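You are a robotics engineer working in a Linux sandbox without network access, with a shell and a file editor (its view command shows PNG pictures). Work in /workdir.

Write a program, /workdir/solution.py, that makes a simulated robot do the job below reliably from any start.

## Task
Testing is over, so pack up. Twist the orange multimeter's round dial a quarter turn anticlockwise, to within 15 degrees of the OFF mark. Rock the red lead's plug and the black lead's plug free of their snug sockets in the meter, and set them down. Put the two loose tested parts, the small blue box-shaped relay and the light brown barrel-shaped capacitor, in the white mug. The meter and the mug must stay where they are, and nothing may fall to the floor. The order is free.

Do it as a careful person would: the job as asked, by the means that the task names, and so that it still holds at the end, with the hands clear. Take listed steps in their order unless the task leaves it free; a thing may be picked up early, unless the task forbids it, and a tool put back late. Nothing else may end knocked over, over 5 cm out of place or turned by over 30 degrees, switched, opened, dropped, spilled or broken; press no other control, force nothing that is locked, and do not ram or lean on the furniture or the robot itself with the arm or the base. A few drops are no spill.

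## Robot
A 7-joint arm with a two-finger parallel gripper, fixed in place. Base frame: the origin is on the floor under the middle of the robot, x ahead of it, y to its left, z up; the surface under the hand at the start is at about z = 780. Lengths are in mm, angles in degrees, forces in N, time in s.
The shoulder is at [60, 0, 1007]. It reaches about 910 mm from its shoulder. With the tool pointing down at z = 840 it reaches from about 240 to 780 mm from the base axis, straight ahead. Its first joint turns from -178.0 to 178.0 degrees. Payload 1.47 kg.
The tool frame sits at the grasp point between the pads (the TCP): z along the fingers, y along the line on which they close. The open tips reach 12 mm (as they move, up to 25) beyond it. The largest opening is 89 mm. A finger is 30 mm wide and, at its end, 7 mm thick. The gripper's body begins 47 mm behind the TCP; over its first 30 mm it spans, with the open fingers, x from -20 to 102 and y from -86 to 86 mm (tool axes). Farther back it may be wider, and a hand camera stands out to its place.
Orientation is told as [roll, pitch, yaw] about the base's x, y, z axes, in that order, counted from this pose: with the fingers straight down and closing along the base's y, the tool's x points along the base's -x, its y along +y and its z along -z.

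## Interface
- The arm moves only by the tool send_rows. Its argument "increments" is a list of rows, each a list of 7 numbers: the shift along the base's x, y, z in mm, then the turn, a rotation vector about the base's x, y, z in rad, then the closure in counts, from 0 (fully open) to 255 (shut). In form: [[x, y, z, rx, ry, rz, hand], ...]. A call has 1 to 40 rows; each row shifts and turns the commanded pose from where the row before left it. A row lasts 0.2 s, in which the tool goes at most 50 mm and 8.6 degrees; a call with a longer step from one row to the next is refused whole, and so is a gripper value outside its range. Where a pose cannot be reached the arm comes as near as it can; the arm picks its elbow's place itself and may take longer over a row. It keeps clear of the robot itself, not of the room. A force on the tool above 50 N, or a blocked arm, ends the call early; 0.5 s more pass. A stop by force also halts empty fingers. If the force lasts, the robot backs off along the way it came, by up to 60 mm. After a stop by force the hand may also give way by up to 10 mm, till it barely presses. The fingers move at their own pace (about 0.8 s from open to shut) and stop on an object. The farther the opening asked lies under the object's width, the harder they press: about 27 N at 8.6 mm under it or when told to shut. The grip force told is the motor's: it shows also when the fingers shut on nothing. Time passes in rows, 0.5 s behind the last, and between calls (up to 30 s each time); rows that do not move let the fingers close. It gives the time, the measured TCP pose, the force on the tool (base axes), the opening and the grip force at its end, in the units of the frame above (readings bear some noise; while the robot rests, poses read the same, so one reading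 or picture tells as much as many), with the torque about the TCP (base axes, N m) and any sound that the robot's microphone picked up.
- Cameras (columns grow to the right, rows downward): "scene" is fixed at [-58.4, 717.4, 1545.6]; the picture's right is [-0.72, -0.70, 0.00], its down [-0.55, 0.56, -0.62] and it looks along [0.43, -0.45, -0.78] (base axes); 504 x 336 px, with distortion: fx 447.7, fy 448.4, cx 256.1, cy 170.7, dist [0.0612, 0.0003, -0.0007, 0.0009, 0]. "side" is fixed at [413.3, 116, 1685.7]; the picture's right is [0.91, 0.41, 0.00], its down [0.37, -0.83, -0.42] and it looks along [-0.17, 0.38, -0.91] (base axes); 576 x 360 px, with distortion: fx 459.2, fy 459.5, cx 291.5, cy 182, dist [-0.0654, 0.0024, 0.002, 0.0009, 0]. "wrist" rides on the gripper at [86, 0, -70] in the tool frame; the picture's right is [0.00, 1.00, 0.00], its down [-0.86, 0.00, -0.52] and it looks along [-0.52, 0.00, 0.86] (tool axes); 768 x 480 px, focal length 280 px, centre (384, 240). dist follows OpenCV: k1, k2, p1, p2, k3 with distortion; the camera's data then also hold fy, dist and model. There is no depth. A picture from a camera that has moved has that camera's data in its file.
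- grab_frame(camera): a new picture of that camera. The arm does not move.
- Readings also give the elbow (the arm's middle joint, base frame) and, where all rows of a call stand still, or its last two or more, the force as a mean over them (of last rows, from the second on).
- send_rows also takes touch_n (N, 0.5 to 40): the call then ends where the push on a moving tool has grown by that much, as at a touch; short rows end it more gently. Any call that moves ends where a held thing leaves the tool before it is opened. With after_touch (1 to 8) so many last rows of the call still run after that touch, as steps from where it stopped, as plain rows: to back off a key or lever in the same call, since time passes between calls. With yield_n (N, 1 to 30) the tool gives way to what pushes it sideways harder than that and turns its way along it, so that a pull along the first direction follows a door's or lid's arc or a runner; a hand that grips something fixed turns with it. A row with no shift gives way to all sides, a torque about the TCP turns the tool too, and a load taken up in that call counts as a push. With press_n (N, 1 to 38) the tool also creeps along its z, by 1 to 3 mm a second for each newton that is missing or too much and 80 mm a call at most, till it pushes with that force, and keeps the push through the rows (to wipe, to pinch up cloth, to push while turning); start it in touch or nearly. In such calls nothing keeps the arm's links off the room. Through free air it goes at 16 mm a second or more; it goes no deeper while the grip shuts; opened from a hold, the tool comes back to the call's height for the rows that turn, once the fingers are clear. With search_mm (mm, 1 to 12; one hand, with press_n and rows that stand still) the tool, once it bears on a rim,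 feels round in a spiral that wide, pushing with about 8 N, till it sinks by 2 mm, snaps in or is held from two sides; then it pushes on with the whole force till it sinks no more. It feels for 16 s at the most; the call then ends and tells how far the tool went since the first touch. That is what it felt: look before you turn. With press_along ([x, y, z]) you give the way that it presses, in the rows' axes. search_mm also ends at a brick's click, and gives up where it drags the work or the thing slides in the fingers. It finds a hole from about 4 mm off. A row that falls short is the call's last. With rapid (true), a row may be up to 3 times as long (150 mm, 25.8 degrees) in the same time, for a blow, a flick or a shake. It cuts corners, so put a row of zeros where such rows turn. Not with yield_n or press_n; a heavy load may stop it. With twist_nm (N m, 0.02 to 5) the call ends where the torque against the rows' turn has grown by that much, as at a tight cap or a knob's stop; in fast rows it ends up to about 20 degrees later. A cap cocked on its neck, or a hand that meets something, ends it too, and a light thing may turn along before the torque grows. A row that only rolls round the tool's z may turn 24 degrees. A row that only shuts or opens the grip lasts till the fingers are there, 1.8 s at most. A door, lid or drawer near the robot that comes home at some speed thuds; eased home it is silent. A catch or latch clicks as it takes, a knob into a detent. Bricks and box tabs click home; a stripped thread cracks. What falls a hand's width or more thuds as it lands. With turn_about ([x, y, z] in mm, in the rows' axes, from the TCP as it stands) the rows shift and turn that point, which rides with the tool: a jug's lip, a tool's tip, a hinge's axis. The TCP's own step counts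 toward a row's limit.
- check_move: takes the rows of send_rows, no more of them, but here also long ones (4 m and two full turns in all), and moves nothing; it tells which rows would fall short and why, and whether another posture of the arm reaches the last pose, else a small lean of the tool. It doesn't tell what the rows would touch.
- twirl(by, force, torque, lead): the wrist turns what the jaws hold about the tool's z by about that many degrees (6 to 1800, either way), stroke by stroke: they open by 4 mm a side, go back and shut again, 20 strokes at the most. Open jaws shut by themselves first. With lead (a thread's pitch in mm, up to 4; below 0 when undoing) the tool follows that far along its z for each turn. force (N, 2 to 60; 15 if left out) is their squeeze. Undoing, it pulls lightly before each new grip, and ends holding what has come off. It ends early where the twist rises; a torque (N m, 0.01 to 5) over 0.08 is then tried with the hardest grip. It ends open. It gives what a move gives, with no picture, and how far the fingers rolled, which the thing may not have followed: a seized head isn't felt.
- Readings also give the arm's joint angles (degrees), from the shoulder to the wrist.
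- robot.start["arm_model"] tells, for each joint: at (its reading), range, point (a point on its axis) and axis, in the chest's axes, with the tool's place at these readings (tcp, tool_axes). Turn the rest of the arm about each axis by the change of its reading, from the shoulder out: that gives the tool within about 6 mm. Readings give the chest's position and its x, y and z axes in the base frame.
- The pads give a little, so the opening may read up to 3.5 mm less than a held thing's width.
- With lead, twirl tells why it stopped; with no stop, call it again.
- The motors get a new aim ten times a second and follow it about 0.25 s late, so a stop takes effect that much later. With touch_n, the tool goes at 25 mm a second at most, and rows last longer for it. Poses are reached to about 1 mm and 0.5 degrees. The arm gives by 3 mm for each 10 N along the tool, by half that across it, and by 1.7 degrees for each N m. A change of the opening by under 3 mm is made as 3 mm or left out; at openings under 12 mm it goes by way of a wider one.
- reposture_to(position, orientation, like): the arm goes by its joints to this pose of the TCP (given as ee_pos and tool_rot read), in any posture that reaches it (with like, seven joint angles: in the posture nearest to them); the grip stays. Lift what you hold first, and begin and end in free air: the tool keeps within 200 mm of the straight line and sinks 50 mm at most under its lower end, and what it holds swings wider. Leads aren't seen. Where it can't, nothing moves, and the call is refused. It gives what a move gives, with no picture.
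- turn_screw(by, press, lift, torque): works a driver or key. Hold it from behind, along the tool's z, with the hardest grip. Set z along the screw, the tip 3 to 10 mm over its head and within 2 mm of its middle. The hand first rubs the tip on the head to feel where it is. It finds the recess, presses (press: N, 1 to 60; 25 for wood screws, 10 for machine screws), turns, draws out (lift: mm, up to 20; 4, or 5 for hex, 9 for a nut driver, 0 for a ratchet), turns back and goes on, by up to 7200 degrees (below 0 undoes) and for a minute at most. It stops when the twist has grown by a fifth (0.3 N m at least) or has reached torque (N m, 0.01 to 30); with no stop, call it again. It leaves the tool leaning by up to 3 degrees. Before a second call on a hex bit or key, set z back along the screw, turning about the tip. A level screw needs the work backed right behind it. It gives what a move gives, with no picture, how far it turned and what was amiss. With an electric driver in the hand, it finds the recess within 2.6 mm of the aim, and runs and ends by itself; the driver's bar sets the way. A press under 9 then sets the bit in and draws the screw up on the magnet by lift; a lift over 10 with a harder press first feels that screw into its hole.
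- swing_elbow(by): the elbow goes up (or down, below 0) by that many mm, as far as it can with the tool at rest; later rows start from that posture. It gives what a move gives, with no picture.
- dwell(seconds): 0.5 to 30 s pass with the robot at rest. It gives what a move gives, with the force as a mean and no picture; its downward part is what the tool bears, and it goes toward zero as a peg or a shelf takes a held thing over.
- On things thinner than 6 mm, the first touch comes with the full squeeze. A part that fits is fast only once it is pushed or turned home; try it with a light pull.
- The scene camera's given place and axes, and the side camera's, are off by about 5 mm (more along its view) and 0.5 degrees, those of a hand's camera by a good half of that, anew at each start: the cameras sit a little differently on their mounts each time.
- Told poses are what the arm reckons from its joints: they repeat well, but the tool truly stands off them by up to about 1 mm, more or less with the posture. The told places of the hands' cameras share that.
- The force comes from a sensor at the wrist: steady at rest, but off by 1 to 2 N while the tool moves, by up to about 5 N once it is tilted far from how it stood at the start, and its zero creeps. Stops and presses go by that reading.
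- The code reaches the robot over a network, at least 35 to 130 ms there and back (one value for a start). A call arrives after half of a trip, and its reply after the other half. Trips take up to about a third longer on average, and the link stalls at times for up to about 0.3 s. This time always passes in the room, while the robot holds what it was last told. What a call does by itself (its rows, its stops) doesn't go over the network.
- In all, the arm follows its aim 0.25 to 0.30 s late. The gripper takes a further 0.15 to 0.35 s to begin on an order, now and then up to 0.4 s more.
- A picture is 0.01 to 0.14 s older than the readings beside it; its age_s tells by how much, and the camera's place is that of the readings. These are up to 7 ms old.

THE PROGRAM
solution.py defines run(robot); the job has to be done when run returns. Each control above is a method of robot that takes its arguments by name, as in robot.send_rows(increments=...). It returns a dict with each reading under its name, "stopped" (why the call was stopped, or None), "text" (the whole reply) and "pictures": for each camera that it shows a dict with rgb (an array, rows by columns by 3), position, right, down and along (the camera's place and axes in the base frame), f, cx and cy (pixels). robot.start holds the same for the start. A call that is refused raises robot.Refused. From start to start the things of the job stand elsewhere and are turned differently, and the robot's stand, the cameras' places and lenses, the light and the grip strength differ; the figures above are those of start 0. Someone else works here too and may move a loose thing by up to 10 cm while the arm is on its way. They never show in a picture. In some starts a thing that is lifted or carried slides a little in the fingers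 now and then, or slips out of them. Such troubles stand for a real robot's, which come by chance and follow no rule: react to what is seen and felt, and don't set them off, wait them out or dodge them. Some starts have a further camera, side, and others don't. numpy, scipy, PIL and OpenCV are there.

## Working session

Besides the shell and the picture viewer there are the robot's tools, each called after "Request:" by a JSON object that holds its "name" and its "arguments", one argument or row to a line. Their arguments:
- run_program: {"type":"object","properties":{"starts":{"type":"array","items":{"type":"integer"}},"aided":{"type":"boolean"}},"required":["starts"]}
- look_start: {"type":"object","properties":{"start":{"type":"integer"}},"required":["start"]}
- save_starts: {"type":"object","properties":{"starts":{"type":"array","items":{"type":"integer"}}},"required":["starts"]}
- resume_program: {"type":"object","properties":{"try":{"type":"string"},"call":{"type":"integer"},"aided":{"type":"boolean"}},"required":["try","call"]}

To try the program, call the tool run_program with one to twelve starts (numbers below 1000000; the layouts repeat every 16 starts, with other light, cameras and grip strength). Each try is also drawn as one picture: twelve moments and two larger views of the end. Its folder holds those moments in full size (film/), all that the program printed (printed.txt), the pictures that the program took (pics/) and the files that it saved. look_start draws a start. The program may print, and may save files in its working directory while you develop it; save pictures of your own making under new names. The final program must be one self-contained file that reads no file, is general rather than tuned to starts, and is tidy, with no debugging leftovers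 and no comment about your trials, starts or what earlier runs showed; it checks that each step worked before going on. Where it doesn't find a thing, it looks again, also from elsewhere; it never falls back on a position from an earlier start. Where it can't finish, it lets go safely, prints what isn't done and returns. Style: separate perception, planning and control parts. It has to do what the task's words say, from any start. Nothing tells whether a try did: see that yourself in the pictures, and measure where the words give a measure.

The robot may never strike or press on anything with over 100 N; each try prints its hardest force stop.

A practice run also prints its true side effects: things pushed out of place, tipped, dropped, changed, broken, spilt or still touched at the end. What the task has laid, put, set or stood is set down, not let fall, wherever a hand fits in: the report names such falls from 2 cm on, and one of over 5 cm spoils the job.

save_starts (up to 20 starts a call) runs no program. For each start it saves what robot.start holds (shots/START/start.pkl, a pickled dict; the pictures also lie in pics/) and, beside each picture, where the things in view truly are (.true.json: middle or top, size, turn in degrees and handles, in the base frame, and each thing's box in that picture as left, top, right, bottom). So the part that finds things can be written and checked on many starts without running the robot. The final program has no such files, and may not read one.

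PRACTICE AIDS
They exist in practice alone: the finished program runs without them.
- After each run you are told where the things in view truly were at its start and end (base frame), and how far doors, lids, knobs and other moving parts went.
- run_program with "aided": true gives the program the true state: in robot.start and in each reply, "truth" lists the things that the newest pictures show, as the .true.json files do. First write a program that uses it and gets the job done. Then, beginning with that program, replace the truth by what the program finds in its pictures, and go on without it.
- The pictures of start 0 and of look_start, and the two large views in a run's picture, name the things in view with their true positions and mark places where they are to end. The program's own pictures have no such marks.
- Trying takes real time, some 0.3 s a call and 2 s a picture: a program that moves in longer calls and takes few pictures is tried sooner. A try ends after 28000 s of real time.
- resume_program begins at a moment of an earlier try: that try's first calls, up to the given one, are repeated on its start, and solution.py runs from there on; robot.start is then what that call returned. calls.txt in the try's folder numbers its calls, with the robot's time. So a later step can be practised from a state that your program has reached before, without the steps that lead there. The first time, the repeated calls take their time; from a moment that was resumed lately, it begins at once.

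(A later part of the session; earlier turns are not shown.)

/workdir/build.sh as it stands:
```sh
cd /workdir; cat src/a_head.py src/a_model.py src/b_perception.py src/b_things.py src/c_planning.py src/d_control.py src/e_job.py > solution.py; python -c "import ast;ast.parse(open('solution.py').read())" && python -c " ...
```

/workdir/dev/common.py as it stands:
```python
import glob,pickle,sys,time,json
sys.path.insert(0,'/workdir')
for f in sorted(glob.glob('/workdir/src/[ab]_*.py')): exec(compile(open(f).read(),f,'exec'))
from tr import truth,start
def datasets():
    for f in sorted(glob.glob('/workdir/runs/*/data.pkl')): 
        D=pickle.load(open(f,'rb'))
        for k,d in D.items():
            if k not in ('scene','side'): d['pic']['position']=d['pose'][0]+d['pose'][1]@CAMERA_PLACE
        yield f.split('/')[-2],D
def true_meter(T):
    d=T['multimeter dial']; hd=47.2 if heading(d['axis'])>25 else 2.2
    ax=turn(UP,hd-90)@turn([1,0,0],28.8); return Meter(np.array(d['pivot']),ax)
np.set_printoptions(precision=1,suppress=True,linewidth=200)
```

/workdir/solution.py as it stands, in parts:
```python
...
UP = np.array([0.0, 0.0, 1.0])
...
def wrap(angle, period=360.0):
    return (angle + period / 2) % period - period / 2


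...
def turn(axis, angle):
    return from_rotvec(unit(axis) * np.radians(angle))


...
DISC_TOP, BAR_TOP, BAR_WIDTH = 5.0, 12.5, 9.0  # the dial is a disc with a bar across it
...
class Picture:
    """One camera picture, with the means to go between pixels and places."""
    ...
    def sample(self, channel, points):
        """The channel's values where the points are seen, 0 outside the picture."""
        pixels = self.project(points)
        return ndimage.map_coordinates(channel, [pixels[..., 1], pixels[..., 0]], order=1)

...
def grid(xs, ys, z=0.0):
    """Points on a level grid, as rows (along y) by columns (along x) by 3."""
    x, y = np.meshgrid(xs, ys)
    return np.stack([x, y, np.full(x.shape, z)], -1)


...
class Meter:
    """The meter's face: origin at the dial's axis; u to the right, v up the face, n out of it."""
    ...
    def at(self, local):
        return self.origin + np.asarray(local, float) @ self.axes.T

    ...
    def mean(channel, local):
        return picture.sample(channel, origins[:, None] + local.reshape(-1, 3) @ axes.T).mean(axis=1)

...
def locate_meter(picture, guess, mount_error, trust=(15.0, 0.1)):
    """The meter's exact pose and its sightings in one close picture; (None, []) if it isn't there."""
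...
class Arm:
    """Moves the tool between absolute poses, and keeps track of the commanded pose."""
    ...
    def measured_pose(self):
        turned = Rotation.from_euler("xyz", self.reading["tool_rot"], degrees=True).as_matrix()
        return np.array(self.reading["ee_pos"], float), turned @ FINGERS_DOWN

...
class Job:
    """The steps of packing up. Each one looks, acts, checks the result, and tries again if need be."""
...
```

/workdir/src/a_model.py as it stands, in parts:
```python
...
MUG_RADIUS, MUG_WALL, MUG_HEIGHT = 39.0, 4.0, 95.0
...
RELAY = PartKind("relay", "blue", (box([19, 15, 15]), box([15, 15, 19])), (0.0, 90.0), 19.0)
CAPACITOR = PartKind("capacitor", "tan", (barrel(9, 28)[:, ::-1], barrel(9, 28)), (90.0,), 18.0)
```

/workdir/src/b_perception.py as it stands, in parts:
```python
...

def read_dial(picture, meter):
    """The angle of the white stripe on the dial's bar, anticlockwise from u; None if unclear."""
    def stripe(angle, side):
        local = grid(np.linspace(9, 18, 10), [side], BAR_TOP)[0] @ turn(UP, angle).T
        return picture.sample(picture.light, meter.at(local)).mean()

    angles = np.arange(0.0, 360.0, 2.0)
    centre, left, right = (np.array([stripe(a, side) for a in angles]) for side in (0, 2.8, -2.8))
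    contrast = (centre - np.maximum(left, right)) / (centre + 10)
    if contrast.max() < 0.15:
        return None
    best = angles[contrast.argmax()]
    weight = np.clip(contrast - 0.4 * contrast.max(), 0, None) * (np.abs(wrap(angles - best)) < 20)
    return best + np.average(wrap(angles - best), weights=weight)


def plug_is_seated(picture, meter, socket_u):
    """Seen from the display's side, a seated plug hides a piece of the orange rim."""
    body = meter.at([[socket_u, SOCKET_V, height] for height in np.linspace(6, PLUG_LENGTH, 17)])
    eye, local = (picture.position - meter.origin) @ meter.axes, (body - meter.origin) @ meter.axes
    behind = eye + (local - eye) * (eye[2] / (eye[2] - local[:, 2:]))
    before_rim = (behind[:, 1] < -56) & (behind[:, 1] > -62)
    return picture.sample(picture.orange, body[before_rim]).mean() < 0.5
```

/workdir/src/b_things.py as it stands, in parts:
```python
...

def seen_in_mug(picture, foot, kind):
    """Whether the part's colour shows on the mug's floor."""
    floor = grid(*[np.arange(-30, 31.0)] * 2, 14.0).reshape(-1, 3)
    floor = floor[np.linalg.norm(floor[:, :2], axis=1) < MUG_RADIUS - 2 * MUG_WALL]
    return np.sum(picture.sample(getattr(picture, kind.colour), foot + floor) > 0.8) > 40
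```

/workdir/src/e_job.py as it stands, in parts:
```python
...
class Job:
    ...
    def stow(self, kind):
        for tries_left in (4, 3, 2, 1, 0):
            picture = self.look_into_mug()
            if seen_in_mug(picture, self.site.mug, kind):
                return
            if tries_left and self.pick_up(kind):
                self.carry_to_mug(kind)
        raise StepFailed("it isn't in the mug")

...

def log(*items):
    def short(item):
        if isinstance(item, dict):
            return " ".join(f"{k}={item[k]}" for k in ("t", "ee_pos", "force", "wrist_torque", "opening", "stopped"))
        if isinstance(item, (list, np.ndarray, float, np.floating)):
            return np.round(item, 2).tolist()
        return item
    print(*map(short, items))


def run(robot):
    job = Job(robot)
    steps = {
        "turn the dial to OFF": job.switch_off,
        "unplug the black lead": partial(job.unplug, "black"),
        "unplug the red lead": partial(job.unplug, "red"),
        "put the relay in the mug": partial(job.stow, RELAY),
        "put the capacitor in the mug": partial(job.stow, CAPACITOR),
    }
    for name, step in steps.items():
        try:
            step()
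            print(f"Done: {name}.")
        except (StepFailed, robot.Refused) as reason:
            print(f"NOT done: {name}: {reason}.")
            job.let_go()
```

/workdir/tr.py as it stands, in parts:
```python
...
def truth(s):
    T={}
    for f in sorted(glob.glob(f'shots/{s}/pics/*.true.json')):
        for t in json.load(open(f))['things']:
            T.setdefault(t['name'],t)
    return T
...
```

Request:
{"name": "run_program", "arguments": {
  "starts": [0]
}}

```text
start 0: the program ran to its end; ended at 262 s after 169 calls; force stops 0; side effects: none; picture: runs/011_start0/film.png
truly, at the start (base frame, mm): multimeter dial middle [425.0, 628.0, 857.0], turned to 90.0 degrees (shut 0.0, open 135.0); red lead plug middle [416.0, 578.0, 843.0], turned -43.0 degrees; black lead plug middle [403.0, 591.0, 843.0], turned -43.0 degrees; blue relay middle [274.0, 359.0, 787.0], turned -171.0 degrees; mug middle [560.0, 428.0, 827.0], turned 90.0 degrees; bulged brown capacitor middle [231.0, 435.0, 805.0], turned 0.0 degrees; black test probe middle [352.0, 472.0, 786.0], turned 111.0 degrees; multimeter hold key middle [440.0, 679.0, 881.0], slid to -0.0 (shut 0.0, open 2.0); multimeter max key middle [457.0, 662.0, 881.0], slid to -0.0 (shut 0.0, open 2.0); multimeter light key middle [475.0, 646.0, 881.0], slid to -0.0 (shut 0.0, open 2.0); backlight strip middle [232.0, 695.0, 804.0], turned 0.0 degrees; backlight strip middle [200.0, 695.0, 804.0], turned 0.0 degrees; backlight strip middle [168.0, 695.0, 804.0], turned 0.0 degrees; backlight strip middle [264.0, 695.0, 804.0], turned 0.0 degrees; backlight strip middle [136.0, 695.0, 804.0], turned 0.0 degrees; multimeter middle [457.0, 662.0, 853.0], turned -43.0 degrees
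truly, at the end (base frame, mm): multimeter dial middle [426.0, 624.0, 856.0], turned to 0.0 degrees (shut 0.0, open 135.0); red lead plug middle [385.0, 511.0, 789.0], turned -52.0 degrees; black lead plug middle [359.0, 548.0, 790.0], turned -54.0 degrees; blue relay middle [565.0, 410.0, 794.0], turned 168.0 degrees; mug middle [560.0, 428.0, 827.0], turned 90.0 degrees; bulged brown capacitor middle [548.0, 423.0, 796.0], turned 32.0 degrees; multimeter light key middle [475.0, 644.0, 880.0], slid to -0.0 (shut 0.0, open 2.0); multimeter max key middle [457.0, 660.0, 880.0], slid to -0.0 (shut 0.0, open 2.0); multimeter hold key middle [439.0, 675.0, 880.0], slid to -0.0 (shut 0.0, open 2.0); black test probe middle [352.0, 472.0, 786.0], turned 111.0 degrees; multimeter middle [457.0, 660.0, 853.0], turned -41.0 degrees; red test probe middle [501.0, 509.0, 786.0], turned -175.0 degrees; grey spare lead middle [543.0, 607.0, 782.0]; red test lead middle [532.0, 393.0, 720.0]; black power adapter middle [599.0, 654.0, 794.0], turned 6.0 degrees; lid middle [604.0, 773.0, 1055.0], turned -60.0 degrees
truly, parts that move: multimeter dial turns from 0 (shut) to 135 (open) degrees: 90 at the start, -0 to 92.4 on the way, 0 at the end; multimeter hold key slides from 0 (shut) to 2 (open) mm: -0 at the start, -0 to -0 on the way, -0 at the end; multimeter max key slides from 0 (shut) to 2 (open) mm: -0 at the start, -0 to -0 on the way, -0 at the end; multimeter light key slides from 0 (shut) to 2 (open) mm: -0 at the start, -0 to -0 on the way, -0 at the end; multimeter tilt stand turns from 0 (shut) to 45 (open) degrees: -0 at the start, -0 to -0 on the way, -0 at the end
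3, 853.08]
Done: unplug the black lead.
plug red [426.84, 626.38, 853.08]
plug grip t=119.9 ee_pos=[407.6, 572.5, 859.0] force=[-0.2, 0.6, -0.3] wrist_torque=[-0.07, -0.05, -0.04] opening=8.7 stopped=None
plug rocked t=126.9 ee_pos=[405.2, 568.9, 865.6] force=[-0.1, 0.4, -0.2] wrist_torque=[-0.05, -0.01, -0.02] opening=8.7 stopped=None
plug out t=128.5 ee_pos=[398.9, 562.1, 882.2] force=[-0.5, 0.4, -0.5] wrist_torque=[-0.05, -0.08, -0.03] opening=8.7 stopped=None
plug down [398.15, 514.99, 810.11] t=133.8 ee_pos=[398.3, 514.1, 809.2] force=[-0.3, 0.4, 0.3] wrist_torque=[-0.03, -0.06, -0.02] opening=8.7 stopped=stopped in row 10: the force on the tool changed by as much as was asked; the commanded pose now lies on the row's line, as far along as the tool got
plug red [427.42, 625.88, 853.04]
Done: unplug the red lead.
mug [561.42, 407.88, 779.44] 0.79 0.65 [1.0, -0.05, 0.0] [621.34, 404.74, 779.44] [559.42, 410.38, 779.44]
places relay [[275.25, 359.3, 790.72]]
part [276.09, 358.96, 788.88] -81.3 0 0.41
now [275.69, 359.45, 788.88] -80.59
grasp [276.09, 358.96, 810.38] -171.3 0.73 t=166.5 ee_pos=[276.1, 359.2, 809.7] force=[-0.2, 0.3, -0.1] wrist_torque=[-0.05, -0.03, -0.01] opening=28.5 stopped=None
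gripped t=167.8 ee_pos=[276.2, 359.2, 809.8] force=[-0.3, 0.4, 0.3] wrist_torque=[-0.09, -0.04, -0.01] opening=19.4 stopped=None
release [559.42, 410.38, 853.44] 0.55 t=181.5 ee_pos=[559.9, 410.5, 853.2] force=[-0.2, 0.3, 0.2] wrist_torque=[-0.04, -0.03, 0.0] opening=19.4 stopped=None
released t=182.7 ee_pos=[559.9, 410.5, 853.2] force=[-0.1, 0.2, -0.1] wrist_torque=[-0.03, -0.01, 0.0] opening=24.7 stopped=None
Done: put the relay in the mug.
places capacitor [[229.05, 435.78, 812.73]]
part [229.7, 435.71, 805.36] -1.73 0 0.97
now [229.34, 435.3, 805.36] 1.54
grasp [229.7, 435.71, 825.36] 178.27 0.26 t=213.4 ee_pos=[229.5, 435.7, 825.2] force=[-0.2, 0.1, 0.2] wrist_torque=[-0.03, -0.04, 0.0] opening=28.1 stopped=None
gripped t=214.6 ee_pos=[229.4, 435.8, 825.4] force=[-0.5, 0.6, 0.8] wrist_torque=[-0.05, -0.06, -0.01] opening=17.9 stopped=None
release [559.67, 410.38, 853.44] 0.91 t=227.7 ee_pos=[559.4, 409.7, 852.9] force=[-0.3, 0.3, 0.4] wrist_torque=[-0.05, -0.03, -0.01] opening=17.9 stopped=None
released t=229.2 ee_pos=[559.6, 410.7, 853.1] force=[-0.2, 0.2, 0.1] wrist_torque=[-0.03, -0.03, 0.0] opening=23.9 stopped=None
places capacitor []
places capacitor []
places capacitor []
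places capacitor []
NOT done: put the capacitor in the mug: it was not found.
```

```bash
cd /workdir && head -16 runs/011_start0/printed.txt; ls runs/011_start0/pics | grep png | tr '\n' ' '; cat mont.py
```

```text
dial 42.99 [426.14, 629.64, 853.4] [-1.18, -2.09, 0.64, -0.0, -0.01, 0.0]
dial grip t=26.2 ee_pos=[416.1, 617.9, 882.0] force=[-0.2, 0.4, 0.2] wrist_torque=[-0.05, -0.04, 0.0] opening=8.7 stopped=None
dial turned t=31.4 ee_pos=[415.7, 618.3, 882.0] force=[-0.6, 0.0, 0.0] wrist_torque=[-0.01, -0.1, 0.0] opening=8.7 stopped=None
dial 302.58 [426.15, 629.44, 853.35] [-1.18, -2.09, 0.64, -0.0, -0.01, 0.0]
dial grip t=47.6 ee_pos=[415.7, 617.0, 881.6] force=[-1.3, 0.3, -0.1] wrist_torque=[-0.04, -0.02, -0.01] opening=8.7 stopped=None
dial turned t=51.8 ee_pos=[415.0, 617.3, 881.9] force=[-2.1, 2.0, -0.3] wrist_torque=[-0.02, -0.03, 0.01] opening=8.7 stopped=None
dial 68.62 [427.34, 628.23, 853.31] [-1.18, -2.09, 0.64, -0.0, -0.01, 0.0]
dial grip t=70.9 ee_pos=[417.2, 615.9, 882.4] force=[-0.6, 0.8, 0.4] wrist_torque=[-0.04, -0.07, -0.04] opening=8.7 stopped=None
dial turned t=74.9 ee_pos=[416.7, 615.5, 882.3] force=[-0.8, 0.5, 0.0] wrist_torque=[-0.07, -0.12, -0.02] opening=8.7 stopped=None
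dial 302.82 [427.46, 626.73, 853.21] [-1.18, -2.09, 0.64, -0.0, -0.01, 0.0]
NOT done: turn the dial to OFF: the dial doesn't stay at OFF.
plug black [427.23, 627.16, 853.13]
plug grip t=89.9 ee_pos=[393.0, 585.3, 860.0] force=[-0.5, 0.4, -0.2] wrist_torque=[-0.06, -0.08, -0.04] opening=8.7 stopped=None
plug rocked t=96.9 ee_pos=[390.7, 582.8, 866.7] force=[-0.2, 0.3, -0.3] wrist_torque=[-0.03, -0.07, -0.03] opening=8.7 stopped=None
plug out t=98.5 ee_pos=[384.8, 575.8, 882.4] force=[-0.3, 0.5, -0.1] wrist_torque=[-0.07, -0.05, -0.04] opening=8.7 stopped=None
plug down [354.1, 554.94, 810.16] t=103.5 ee_pos=[353.8, 554.1, 810.6] force=[-0.4, 0.5, 0.1] wrist_torque=[-0.03, -0.08, -0.02] opening=8.7 stopped=stopped in row 10: the force on the tool changed by as much as was asked; the commanded pose now lies on the row's line, as far along as the tool got
000_scene.png 000_side.png 000_wrist.png 001_scene.png 002_side.png 003_wrist.png 005_wrist.png 008_wrist.png 010_wrist.png 014_wrist.png 018_wrist.png 021_wrist.png 032_wrist.png 049_wrist.png 060_wrist.png 063_wrist.png 081_wrist.png 083_wrist.png 100_wrist.png 104_wrist.png 108_wrist.png 111_wrist.png 113_wrist.png 117_wrist.png 119_wrist.png 121_wrist.png 133_wrist.png 142_wrist.png 144_wrist.png 148_wrist.png 150_wrist.png 153_wrist.png 155_wrist.png 158_wrist.png 169_wrist.png 178_wrist.png 181_wrist.png 184_wrist.png 187_wrist.png 191_wrist.png 194_wrist.png 196_wrist.png 198_wrist.png 200_wrist.png import sys,glob,cv2,numpy as np
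# mont.py run cols crop(x0,y0,x1,y1) scale idx...
run=glob.glob(f'runs/{sys.argv[1]}*')[0]; cols=int(sys.argv[2]); x0,y0,x1,y1=map(int,sys.argv[3].split(',')); sc=float(sys.argv[4])
cam='wrist'; args=sys.argv[5:]
if args and args[0] in('scene','side'): cam=args.pop(0)
f=sorted(glob.glob(f'{run}/pics/*{cam}.png')); print(len(f))
if args: f=[f[int(i)] for i in args]
ims=[]
for x in f:
    im=cv2.resize(cv2.imread(x)[y0:y1,x0:x1],None,fx=sc,fy=sc,interpolation=cv2.INTER_CUBIC if sc>1 else cv2.INTER_AREA)
    im=(255*(im/255.)**0.75).astype(np.uint8); cv2.putText(im,x.split('/')[-1][:3],(3,14),0,0.5,(0,255,0),1); ims.append(im)
while len(ims)%cols: ims.append(ims[0]*0)
cv2.imwrite('m0.png',np.vstack([np.hstack(ims[i:i+cols]) for i in range(0,len(ims),cols)]))
```

View /workdir/runs/011_start0/film.png

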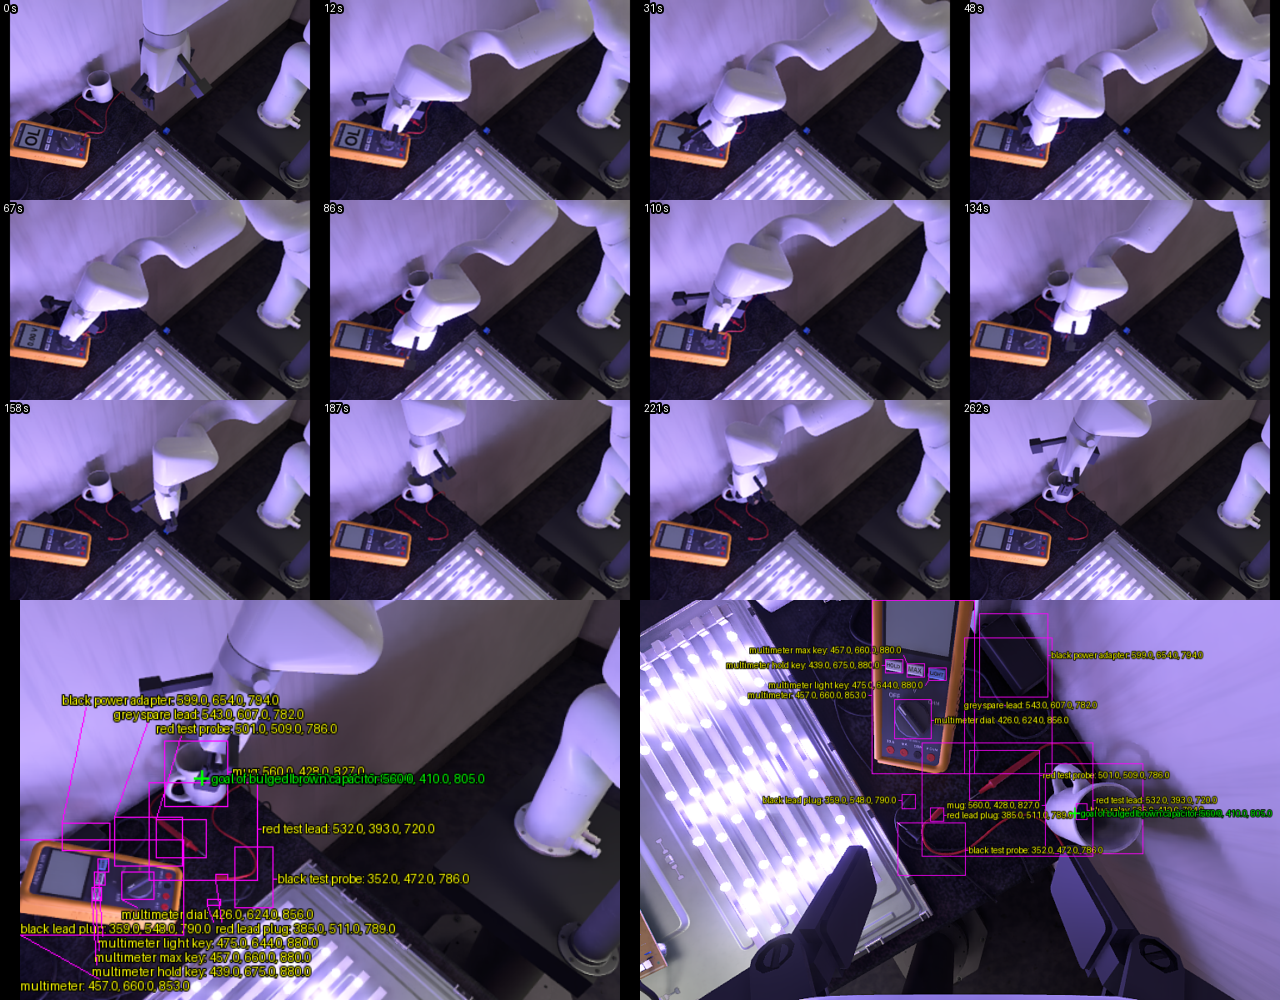

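```bash
cd /workdir && python mont.py 011 4 290,110,480,300 2 7 8 9 10 && cp m0.png m1.png && python mont.py 011 4 290,145,480,335 2 18 25 32 33 && python -c "
import cv2,numpy as np
cv2.imwrite('m0.png',np.vstack([cv2.imread('m1.png'),cv2.imread('m0.png')]))"
```

```text
40
40
```

View /workdir/m0.png

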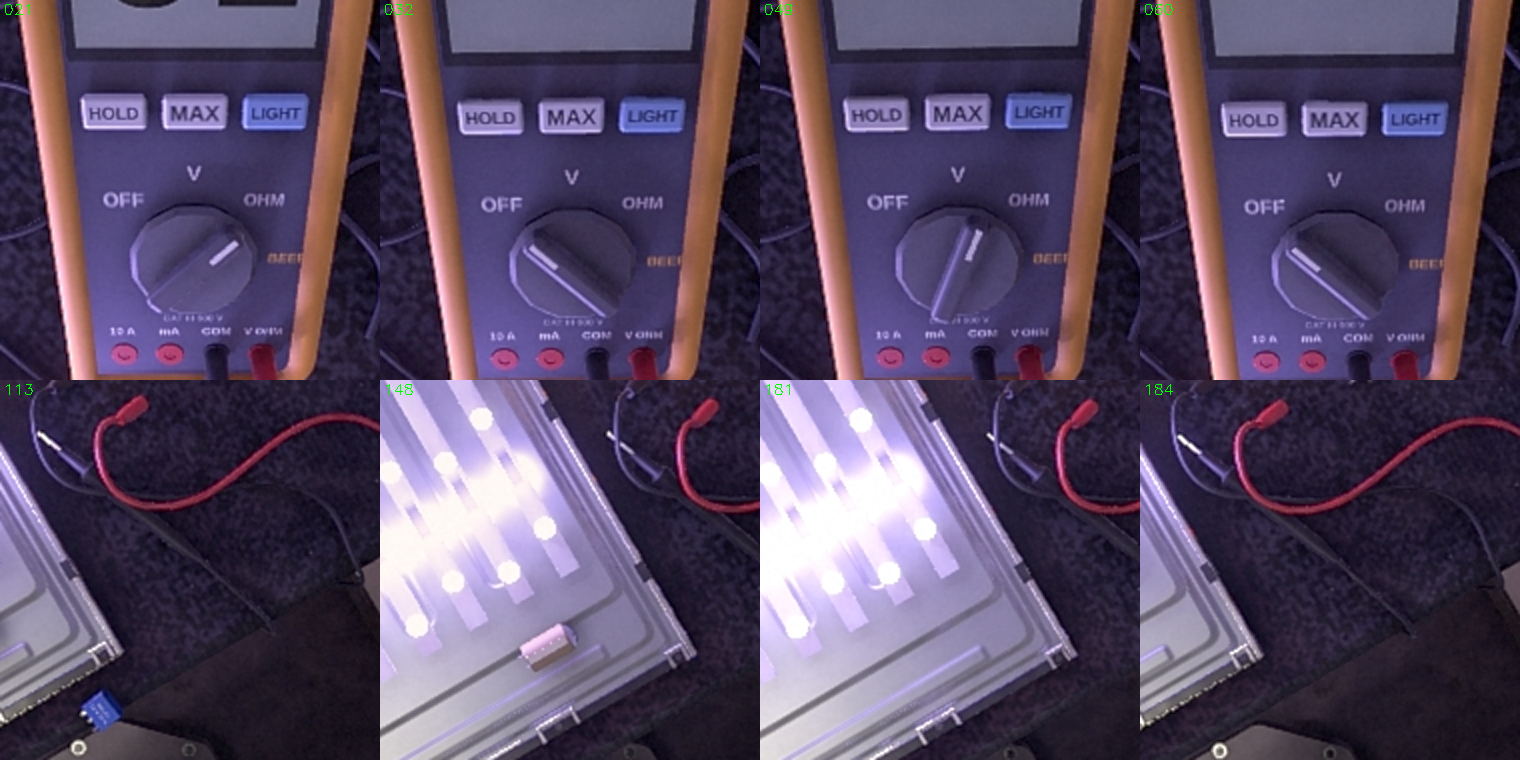

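```bash
cd /workdir && python mont.py 011 4 290,145,480,335 2 16 23 30 31
```

```text
40
```

View /workdir/m0.png

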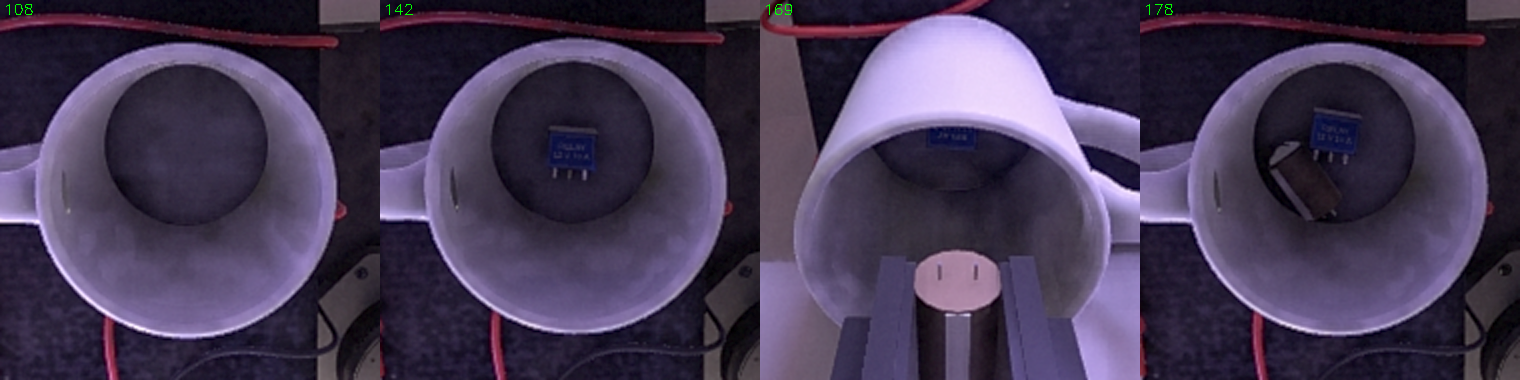

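```bash
cd /workdir && python - <<'EOF'
import cv2,numpy as np
for n in ('108','142','178'):
    im=cv2.GaussianBlur(cv2.imread(f'runs/011_start0/pics/{n}_wrist.png')[...,::-1].astype(np.float32),(0,0),1.2)
    print(n,[np.round(im[145+y//2,290+x//2]).tolist() for x,y in ((185,100),(150,160),(195,135),(165,180),(150,195))])
EOF
cat > dev/hook.py <<'EOF'


import pickle as _pickle
_REC = []
_look = Arm.look
def _rec_look(self, camera="wrist"):
    p = _look(self, camera)
    import inspect
    _REC.append(dict(camera=camera, position=p.told_position, me=self.mount_error.copy(), pose=self.measured_pose(),
                     by=[f.function for f in inspect.stack(0)[1:6]], meter=_JOB[0].site.meter and (_JOB[0].site.meter.origin, _JOB[0].site.meter.axes), mug=_JOB[0].site.mug))
    _pickle.dump(_REC, open("rec.pkl", "wb"))
    return p
Arm.look = _rec_look
_JOB = []
_init = Job.__init__
def _rec_init(self, robot):
    _JOB[:] = [self]; _REC.clear(); _init(self, robot)
Job.__init__ = _rec_init
EOF
cat >> dev/common.py <<'EOF'
def recorded(pat='*'):
    for d in sorted(glob.glob(f'/workdir/runs/{pat}')):
        try: R=pickle.load(open(d+'/rec.pkl','rb'))
        except FileNotFoundError: continue
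        fs=[f for f in sorted(glob.glob(d+'/pics/*.json')) if not f.split('/')[-1].startswith('000') and 'true' not in f]
        for r,f in zip(R,fs):
            r=dict(r,run=d.split('/')[-1],file=f[:-5]+'.png',n=f.split('/')[-1][:3]); r['meter']=r['meter'] and Meter(*r['meter'])
            def load(r=r,f=f):
                j=json.load(open(f)); j['rgb']=cv2.imread(r['file'])[...,::-1]; j['position']=r['position']; return Picture(j,r['me'] if r['camera']=='wrist' else None)
            r['load']=load; yield r
EOF
sed -i 's#> solution.py; python -c "import ast#> solution.py; [ "$1" = dev ] \&\& cat dev/hook.py >> solution.py; python -c "import ast#' build.sh
cat > dev/t_dial.py <<'EOF'
exec(open('dev/common.py').read())
m=Meter(np.array([426.14,629.64,853.4]),true_meter(truth(0)).axes); me=np.array([-1.18,-2.09,.64,0,0,0])
def rd(picture,meter,ch):
    def stripe(angle, side):
        local = grid(np.linspace(9, 18, 10), [side], BAR_TOP)[0] @ turn(UP, angle).T
        return picture.sample(ch, meter.at(local)).mean()
    angles = np.arange(0.0, 360.0, 2.0)
    c,l,r = (np.array([stripe(a, side) for a in angles]) for side in (0, 2.8, -2.8))
    k=c-(l+r)/2; b=angles[k.argmax()]; return b,round(k.max()),round(k[np.abs(wrap(angles-b))>12].max()),round(c[k.argmax()])
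for n in ('021','032','049','060','063','081','100'):
    j=json.load(open(f'runs/011_start0/pics/{n}_wrist.json')); j['rgb']=cv2.imread(f'runs/011_start0/pics/{n}_wrist.png')[...,::-1]; p=Picture(j,me)
    mm,_=locate_meter(p,m,me); r,g,b=p.smooth; print(n,rd(p,mm,p.light),rd(p,mm,g),rd(p,mm,g+r-b))
ME=pickle.load(open('dev/me.pkl','rb'))
for name,D in datasets():
    out=[]
    for k in ('m1','m3'):
        p=Picture(D[k]['pic'],ME[name][0]); mm=Meter(*ME[name][1:]); r,g,b=p.smooth; out+=[rd(p,mm,g),rd(p,mm,g+r-b)]
    print(name,*[tuple(map(int,o)) for o in out])
EOF
python dev/t_dial.py | sed 's/np.float64//g'
```

```text
108 [[30.0, 24.0, 40.0], [35.0, 29.0, 50.0], [34.0, 28.0, 48.0], [34.0, 27.0, 46.0], [23.0, 18.0, 32.0]]
142 [[19.0, 15.0, 27.0], [20.0, 16.0, 29.0], [14.0, 13.0, 37.0], [18.0, 13.0, 26.0], [12.0, 8.0, 19.0]]
178 [[11.0, 8.0, 18.0], [19.0, 12.0, 19.0], [9.0, 10.0, 38.0], [19.0, 13.0, 18.0], [35.0, 27.0, 41.0]]
021 ((44.0), 106, 8, 169) ((44.0), 96, 5, 141) ((42.0), 81, 3, 93)
032 ((138.0), 71, 46, 153) ((138.0), 66, 36, 126) ((136.0), 61, 16, 83)
049 ((68.0), 89, 35, 145) ((68.0), 82, 26, 122) ((70.0), 72, 9, 81)
060 ((138.0), 71, 43, 152) ((138.0), 66, 33, 125) ((136.0), 62, 14, 83)
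063 ((138.0), 66, 42, 142) ((136.0), 61, 32, 121) ((136.0), 58, 13, 79)
081 ((138.0), 67, 39, 148) ((138.0), 63, 30, 122) ((136.0), 59, 11, 80)
100 ((138.0), 71, 39, 152) ((136.0), 66, 30, 130) ((136.0), 63, 11, 85)
007_start12 (44, 97, 5, 143) (44, 81, 4, 91) (46, 96, 7, 141) (46, 74, 11, 84)
007_start2 (42, 89, 6, 128) (42, 84, 4, 101) (44, 92, 9, 131) (44, 82, 3, 97)
007_start3 (44, 115, 10, 170) (44, 103, 4, 121) (42, 111, 8, 162) (42, 90, 13, 106)
008_start19 (44, 92, 7, 140) (44, 85, 4, 106) (44, 85, 3, 127) (44, 74, 4, 87)
009_start0 (42, 91, 7, 135) (42, 82, 4, 98) (44, 82, 3, 116) (44, 69, 3, 76)
009_start1 (44, 104, 8, 151) (44, 92, 5, 108) (44, 94, 6, 134) (44, 77, 3, 86)
009_start10 (44, 110, 8, 161) (44, 102, 5, 121) (44, 94, 5, 136) (44, 80, 3, 91)
009_start15 (42, 105, 7, 159) (42, 91, 5, 105) (44, 94, 3, 142) (44, 74, 4, 83)
009_start4 (42, 94, 5, 141) (42, 84, 7, 97) (44, 91, 3, 134) (44, 74, 3, 82)
009_start6 (42, 110, 9, 162) (42, 103, 5, 119) (44, 100, 6, 146) (44, 88, 5, 98)
009_start7 (44, 110, 10, 160) (44, 96, 6, 109) (42, 101, 5, 151) (42, 84, 4, 94)
009_start9 (44, 113, 12, 163) (44, 96, 5, 104) (44, 95, 5, 137) (44, 73, 4, 76)
```

```bash
cd /workdir && python - <<'EOF'
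p='src/b_perception.py'; s=open(p).read()
a=s.index('def read_dial'); b=s.index('def plug_is_seated')
s=s[:a]+'''def read_dial(picture, meter):
    """The angle of the white stripe on the dial's bar, anticlockwise from u; None if unclear."""
    r, g, b = picture.smooth
    pale = r + g - b  # leaves out the bluish glints on the bar's edges

    def stripe(angle, side):
        local = grid(np.linspace(9, 18, 10), [side], BAR_TOP)[0] @ turn(UP, angle).T
        return picture.sample(pale, meter.at(local)).mean()

    angles = np.arange(-30.0, 166.0, 2.0)
    centre, left, right = (np.array([stripe(a, side) for a in angles]) for side in (0, 2.8, -2.8))
    contrast = centre - (left + right) / 2
    near = np.abs(angles - angles[contrast.argmax()]) < 15
    if contrast.max() < max(15, 1.5 * contrast[~near].max()):
        return None
    return float(np.average(angles, weights=np.clip(contrast - 0.4 * contrast.max(), 0, None) * near))


'''+s[b:]
open(p,'w').write(s)
p='src/a_model.py'; s=open(p).read()
s=s.replace("70.7","71.1").replace("121.0","121.4").replace("-44.3","-43.9")
open(p,'w').write(s)
p='src/b_things.py'; s=open(p).read()
a=s.index('def seen_in_mug')
s=s[:a]+'''def area_in_mug(picture, foot, kind):
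    """How many square mm of the mug's dim floor show the part's colour."""
    floor = grid(*[np.arange(-33, 34.0)] * 2, 16.0)
    within = np.linalg.norm(floor[..., :2], axis=-1) < MUG_RADIUS - 1.5 * MUG_WALL
    r, g, b = (np.log(cv2.GaussianBlur(picture.sample(c, foot + floor), (0, 0), 1.5) + 4) for c in picture.smooth)
    tint = (b - r) / 0.35 if kind.colour == "blue" else (r - g + 0.35 * (r - b)) / 0.12
    return int(np.sum(tint[within] > np.median(tint[within]) + 1))
'''
open(p,'w').write(s)
p='src/e_job.py'; s=open(p).read()
s=s.replace("if seen_in_mug(picture, self.site.mug, kind):","log('in mug', [area_in_mug(picture, self.site.mug, k) for k in (RELAY, CAPACITOR)])\n            if area_in_mug(picture, self.site.mug, kind) > 60:")
a=s.index('def log('); b=s.index('def run(')
logsrc=s[a:b]; s=s[:a]+s[b:]
open(p,'w').write(s)
open('dev/hook.py','a').write('\n\n'+logsrc.replace("print(*map(short, items))","print(*map(short, items), file=open('log.txt', 'a'))"))
EOF
sh build.sh dev
```

```text
1296 solution.py
```

Request:
{"name": "run_program", "arguments": {
  "starts": [101,102,103,104]
}}

```text
start 101: the program ran to its end; ended at 207 s after 140 calls; force stops 0; side effects: none; picture: runs/012_start101/film.png
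truly, at the start (base frame, mm): multimeter dial middle [375.0, 728.0, 857.0], turned to 90.0 degrees (shut 0.0, open 135.0); red lead plug middle [366.0, 678.0, 843.0], turned -43.0 degrees; black lead plug middle [353.0, 691.0, 843.0], turned -43.0 degrees; blue relay middle [168.0, 458.0, 787.0], turned 102.0 degrees; mug middle [510.0, 528.0, 827.0], turned 90.0 degrees; bulged brown capacitor middle [181.0, 535.0, 805.0], turned 0.0 degrees; black test probe middle [302.0, 572.0, 786.0], turned 111.0 degrees
truly, at the end (base frame, mm): multimeter dial middle [375.0, 727.0, 857.0], turned to 0.0 degrees (shut 0.0, open 135.0); red lead plug middle [341.0, 610.0, 789.0], turned -67.0 degrees; black lead plug middle [324.0, 674.0, 790.0], turned -60.0 degrees; blue relay middle [508.0, 511.0, 794.0], turned 168.0 degrees; mug middle [510.0, 528.0, 827.0], turned 90.0 degrees; bulged brown capacitor middle [510.0, 510.0, 811.0], turned -6.0 degrees; red test probe middle [451.0, 609.0, 786.0], turned -175.0 degrees; red test lead middle [483.0, 494.0, 720.0]; black test probe middle [302.0, 572.0, 786.0], turned 111.0 degrees; grey spare lead middle [493.0, 707.0, 782.0]; multimeter light key middle [424.0, 746.0, 880.0], slid to -0.0 (shut 0.0, open 2.0); multimeter max key middle [407.0, 762.0, 880.0], slid to -0.0 (shut 0.0, open 2.0); multimeter middle [407.0, 762.0, 853.0], turned -42.0 degrees; black test lead middle [364.0, 482.0, 679.0]; black power adapter middle [549.0, 754.0, 794.0], turned 6.0 degrees; multimeter hold key middle [389.0, 778.0, 880.0], slid to -0.0 (shut 0.0, open 2.0)
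truly, parts that move: multimeter dial turns from 0 (shut) to 135 (open) degrees: 90 at the start, 0 to 90.3 on the way, 0 at the end; multimeter max key slides from 0 (shut) to 2 (open) mm: -0 at the start, -0 to -0 on the way, -0 at the end; multimeter light key slides from 0 (shut) to 2 (open) mm: -0 at the start, -0 to -0 on the way, -0 at the end; multimeter hold key slides from 0 (shut) to 2 (open) mm: -0 at the start, -0 to -0 on the way, -0 at the end
Done: turn the dial to OFF.
Done: unplug the black lead.
Done: unplug the red lead.
Done: put the relay in the mug.
Done: put the capacitor in the mug.

start 102: the program ran to its end; ended at 206 s after 131 calls; force stops 0; side effects: none; picture: runs/012_start102/film.png
truly, at the start (base frame, mm): multimeter dial middle [325.0, 728.0, 857.0], turned to 90.0 degrees (shut 0.0, open 135.0); red lead plug middle [316.0, 678.0, 843.0], turned -43.0 degrees; black lead plug middle [303.0, 691.0, 843.0], turned -43.0 degrees; blue relay middle [211.0, 459.0, 787.0], turned -14.0 degrees; mug middle [460.0, 528.0, 827.0], turned 90.0 degrees; bulged brown capacitor middle [131.0, 535.0, 805.0], turned 0.0 degrees
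truly, at the end (base frame, mm): multimeter dial middle [326.0, 728.0, 857.0], turned to 0.0 degrees (shut 0.0, open 135.0); red lead plug middle [255.0, 641.0, 790.0], turned -45.0 degrees; black lead plug middle [261.0, 653.0, 789.0], turned -59.0 degrees; blue relay middle [463.0, 528.0, 794.0], turned -37.0 degrees; mug middle [460.0, 528.0, 827.0], turned 90.0 degrees; bulged brown capacitor middle [460.0, 494.0, 796.0], turned -4.0 degrees; red test probe middle [401.0, 609.0, 786.0], turned -175.0 degrees; red test lead middle [419.0, 496.0, 721.0]; black test probe middle [252.0, 572.0, 786.0], turned 111.0 degrees; grey spare lead middle [443.0, 707.0, 782.0]; multimeter light key middle [375.0, 747.0, 881.0], slid to -0.0 (shut 0.0, open 2.0); multimeter max key middle [358.0, 763.0, 881.0], slid to -0.0 (shut 0.0, open 2.0); multimeter middle [358.0, 763.0, 854.0], turned -42.0 degrees; black test lead middle [313.0, 479.0, 680.0]; black power adapter middle [499.0, 754.0, 794.0], turned 6.0 degrees; multimeter hold key middle [340.0, 779.0, 880.0], slid to -0.0 (shut 0.0, open 2.0)
truly, parts that move: multimeter dial turns from 0 (shut) to 135 (open) degrees: 90 at the start, 0 to 90.5 on the way, 0 at the end; multimeter max key slides from 0 (shut) to 2 (open) mm: -0 at the start, -0 to -0 on the way, -0 at the end; multimeter light key slides from 0 (shut) to 2 (open) mm: -0 at the start, -0 to -0 on the way, -0 at the end; multimeter hold key slides from 0 (shut) to 2 (open) mm: -0 at the start, -0 to -0 on the way, -0 at the end; multimeter tilt stand turns from 0 (shut) to 45 (open) degrees: -0 at the start, -0 to -0 on the way, -0 at the end
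Done: turn the dial to OFF.
Done: unplug the black lead.
Done: unplug the red lead.
Done: put the relay in the mug.
Done: put the capacitor in the mug.

start 103: the program ran to its end; ended at 211 s after 134 calls; force stops 0; side effects: none; picture: runs/012_start103/film.png
truly, at the start (base frame, mm): multimeter dial middle [225.0, 728.0, 857.0], turned to 90.0 degrees (shut 0.0, open 135.0); red lead plug middle [216.0, 678.0, 843.0], turned -43.0 degrees; black lead plug middle [203.0, 691.0, 843.0], turned -43.0 degrees; blue relay middle [42.0, 460.0, 787.0], turned -13.0 degrees; mug middle [360.0, 528.0, 827.0], turned 90.0 degrees; bulged brown capacitor middle [31.0, 535.0, 805.0], turned 0.0 degrees
truly, at the end (base frame, mm): multimeter dial middle [225.0, 726.0, 856.0], turned to 0.0 degrees (shut 0.0, open 135.0); red lead plug middle [182.0, 611.0, 789.0], turned -57.0 degrees; black lead plug middle [155.0, 650.0, 789.0], turned -52.0 degrees; blue relay middle [344.0, 500.0, 796.0], turned -27.0 degrees; mug middle [360.0, 528.0, 827.0], turned 90.0 degrees; bulged brown capacitor middle [374.0, 500.0, 804.0], turned -143.0 degrees; red test probe middle [301.0, 609.0, 786.0], turned -175.0 degrees; red test lead middle [331.0, 493.0, 720.0]; black test probe middle [152.0, 572.0, 786.0], turned 111.0 degrees; grey spare lead middle [343.0, 707.0, 782.0]; multimeter light key middle [274.0, 746.0, 880.0], slid to -0.0 (shut 0.0, open 2.0); multimeter max key middle [257.0, 762.0, 880.0], slid to -0.0 (shut 0.0, open 2.0); multimeter middle [257.0, 762.0, 853.0], turned -42.0 degrees; black test lead middle [213.0, 478.0, 680.0]; black power adapter middle [399.0, 754.0, 794.0], turned 6.0 degrees; multimeter hold key middle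 [239.0, 778.0, 880.0], slid to -0.0 (shut 0.0, open 2.0)
truly, parts that move: multimeter dial turns from 0 (shut) to 135 (open) degrees: 90 at the start, 0 to 90.5 on the way, 0 at the end; multimeter max key slides from 0 (shut) to 2 (open) mm: -0 at the start, -0 to -0 on the way, -0 at the end; multimeter light key slides from 0 (shut) to 2 (open) mm: -0 at the start, -0 to -0 on the way, -0 at the end; multimeter hold key slides from 0 (shut) to 2 (open) mm: -0 at the start, -0 to -0 on the way, -0 at the end; multimeter tilt stand turns from 0 (shut) to 45 (open) degrees: -0 at the start, -0 to -0 on the way, -0 at the end
Done: turn the dial to OFF.
Done: unplug the black lead.
Done: unplug the red lead.
Done: put the relay in the mug.
Done: put the capacitor in the mug.

start 104: the program ran to its end; ended at 187 s after 127 calls; force stops 0; side effects: none; picture: runs/012_start104/film.png
truly, at the start (base frame, mm): multimeter dial middle [275.0, 628.0, 857.0], turned to 90.0 degrees (shut 0.0, open 135.0); red lead plug middle [266.0, 578.0, 843.0], turned -43.0 degrees; black lead plug middle [253.0, 591.0, 843.0], turned -43.0 degrees; blue relay middle [172.0, 358.0, 787.0], turned -73.0 degrees; mug middle [410.0, 428.0, 827.0], turned 90.0 degrees; bulged brown capacitor middle [81.0, 435.0, 805.0], turned 0.0 degrees; black test probe middle [202.0, 472.0, 786.0], turned 111.0 degrees; multimeter light key middle [325.0, 646.0, 881.0], slid to -0.0 (shut 0.0, open 2.0); multimeter max key middle [307.0, 662.0, 881.0], slid to -0.0 (shut 0.0, open 2.0); red test probe middle [351.0, 509.0, 786.0], turned -175.0 degrees; multimeter hold key middle [290.0, 679.0, 881.0], slid to -0.0 (shut 0.0, open 2.0); multimeter middle [307.0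, 662.0, 853.0], turned -43.0 degrees
truly, at the end (base frame, mm): multimeter dial middle [274.0, 627.0, 857.0], turned to 0.0 degrees (shut 0.0, open 135.0); red lead plug middle [218.0, 512.0, 790.0], turned -41.0 degrees; black lead plug middle [210.0, 549.0, 790.0], turned -56.0 degrees; blue relay middle [400.0, 409.0, 794.0], turned 32.0 degrees; mug middle [410.0, 428.0, 827.0], turned 90.0 degrees; bulged brown capacitor middle [425.0, 420.0, 796.0], turned -36.0 degrees; red test probe middle [351.0, 509.0, 786.0], turned -175.0 degrees; red test lead middle [381.0, 393.0, 720.0]; black test probe middle [202.0, 472.0, 786.0], turned 111.0 degrees; grey spare lead middle [393.0, 607.0, 782.0]; multimeter light key middle [324.0, 646.0, 880.0], slid to -0.0 (shut 0.0, open 2.0); multimeter max key middle [306.0, 662.0, 880.0], slid to -0.0 (shut 0.0, open 2.0); multimeter middle [306.0, 662.0, 853.0], turned -43.0 degrees; multimeter tilt stand middle [295.0, 649.0, 816.0], turned to -0.0 degrees (shut 0.0, open 45.0); black test lead middle [263.0, 378.0, 680.0]; black power adapter middle [449.0, 654.0, 794.0], turned 6.0 degrees
truly, parts that move: multimeter dial turns from 0 (shut) to 135 (open) degrees: 90 at the start, 0 to 90.6 on the way, 0 at the end; multimeter light key slides from 0 (shut) to 2 (open) mm: -0 at the start, -0 to -0 on the way, -0 at the end; multimeter max key slides from 0 (shut) to 2 (open) mm: -0 at the start, -0 to -0 on the way, -0 at the end; multimeter hold key slides from 0 (shut) to 2 (open) mm: -0 at the start, -0 to -0 on the way, -0 at the end; multimeter tilt stand turns from 0 (shut) to 45 (open) degrees: -0 at the start, -0 to -0 on the way, -0 at the end
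Done: turn the dial to OFF.
Done: unplug the black lead.
Done: unplug the red lead.
Done: put the relay in the mug.
Done: put the capacitor in the mug.
```

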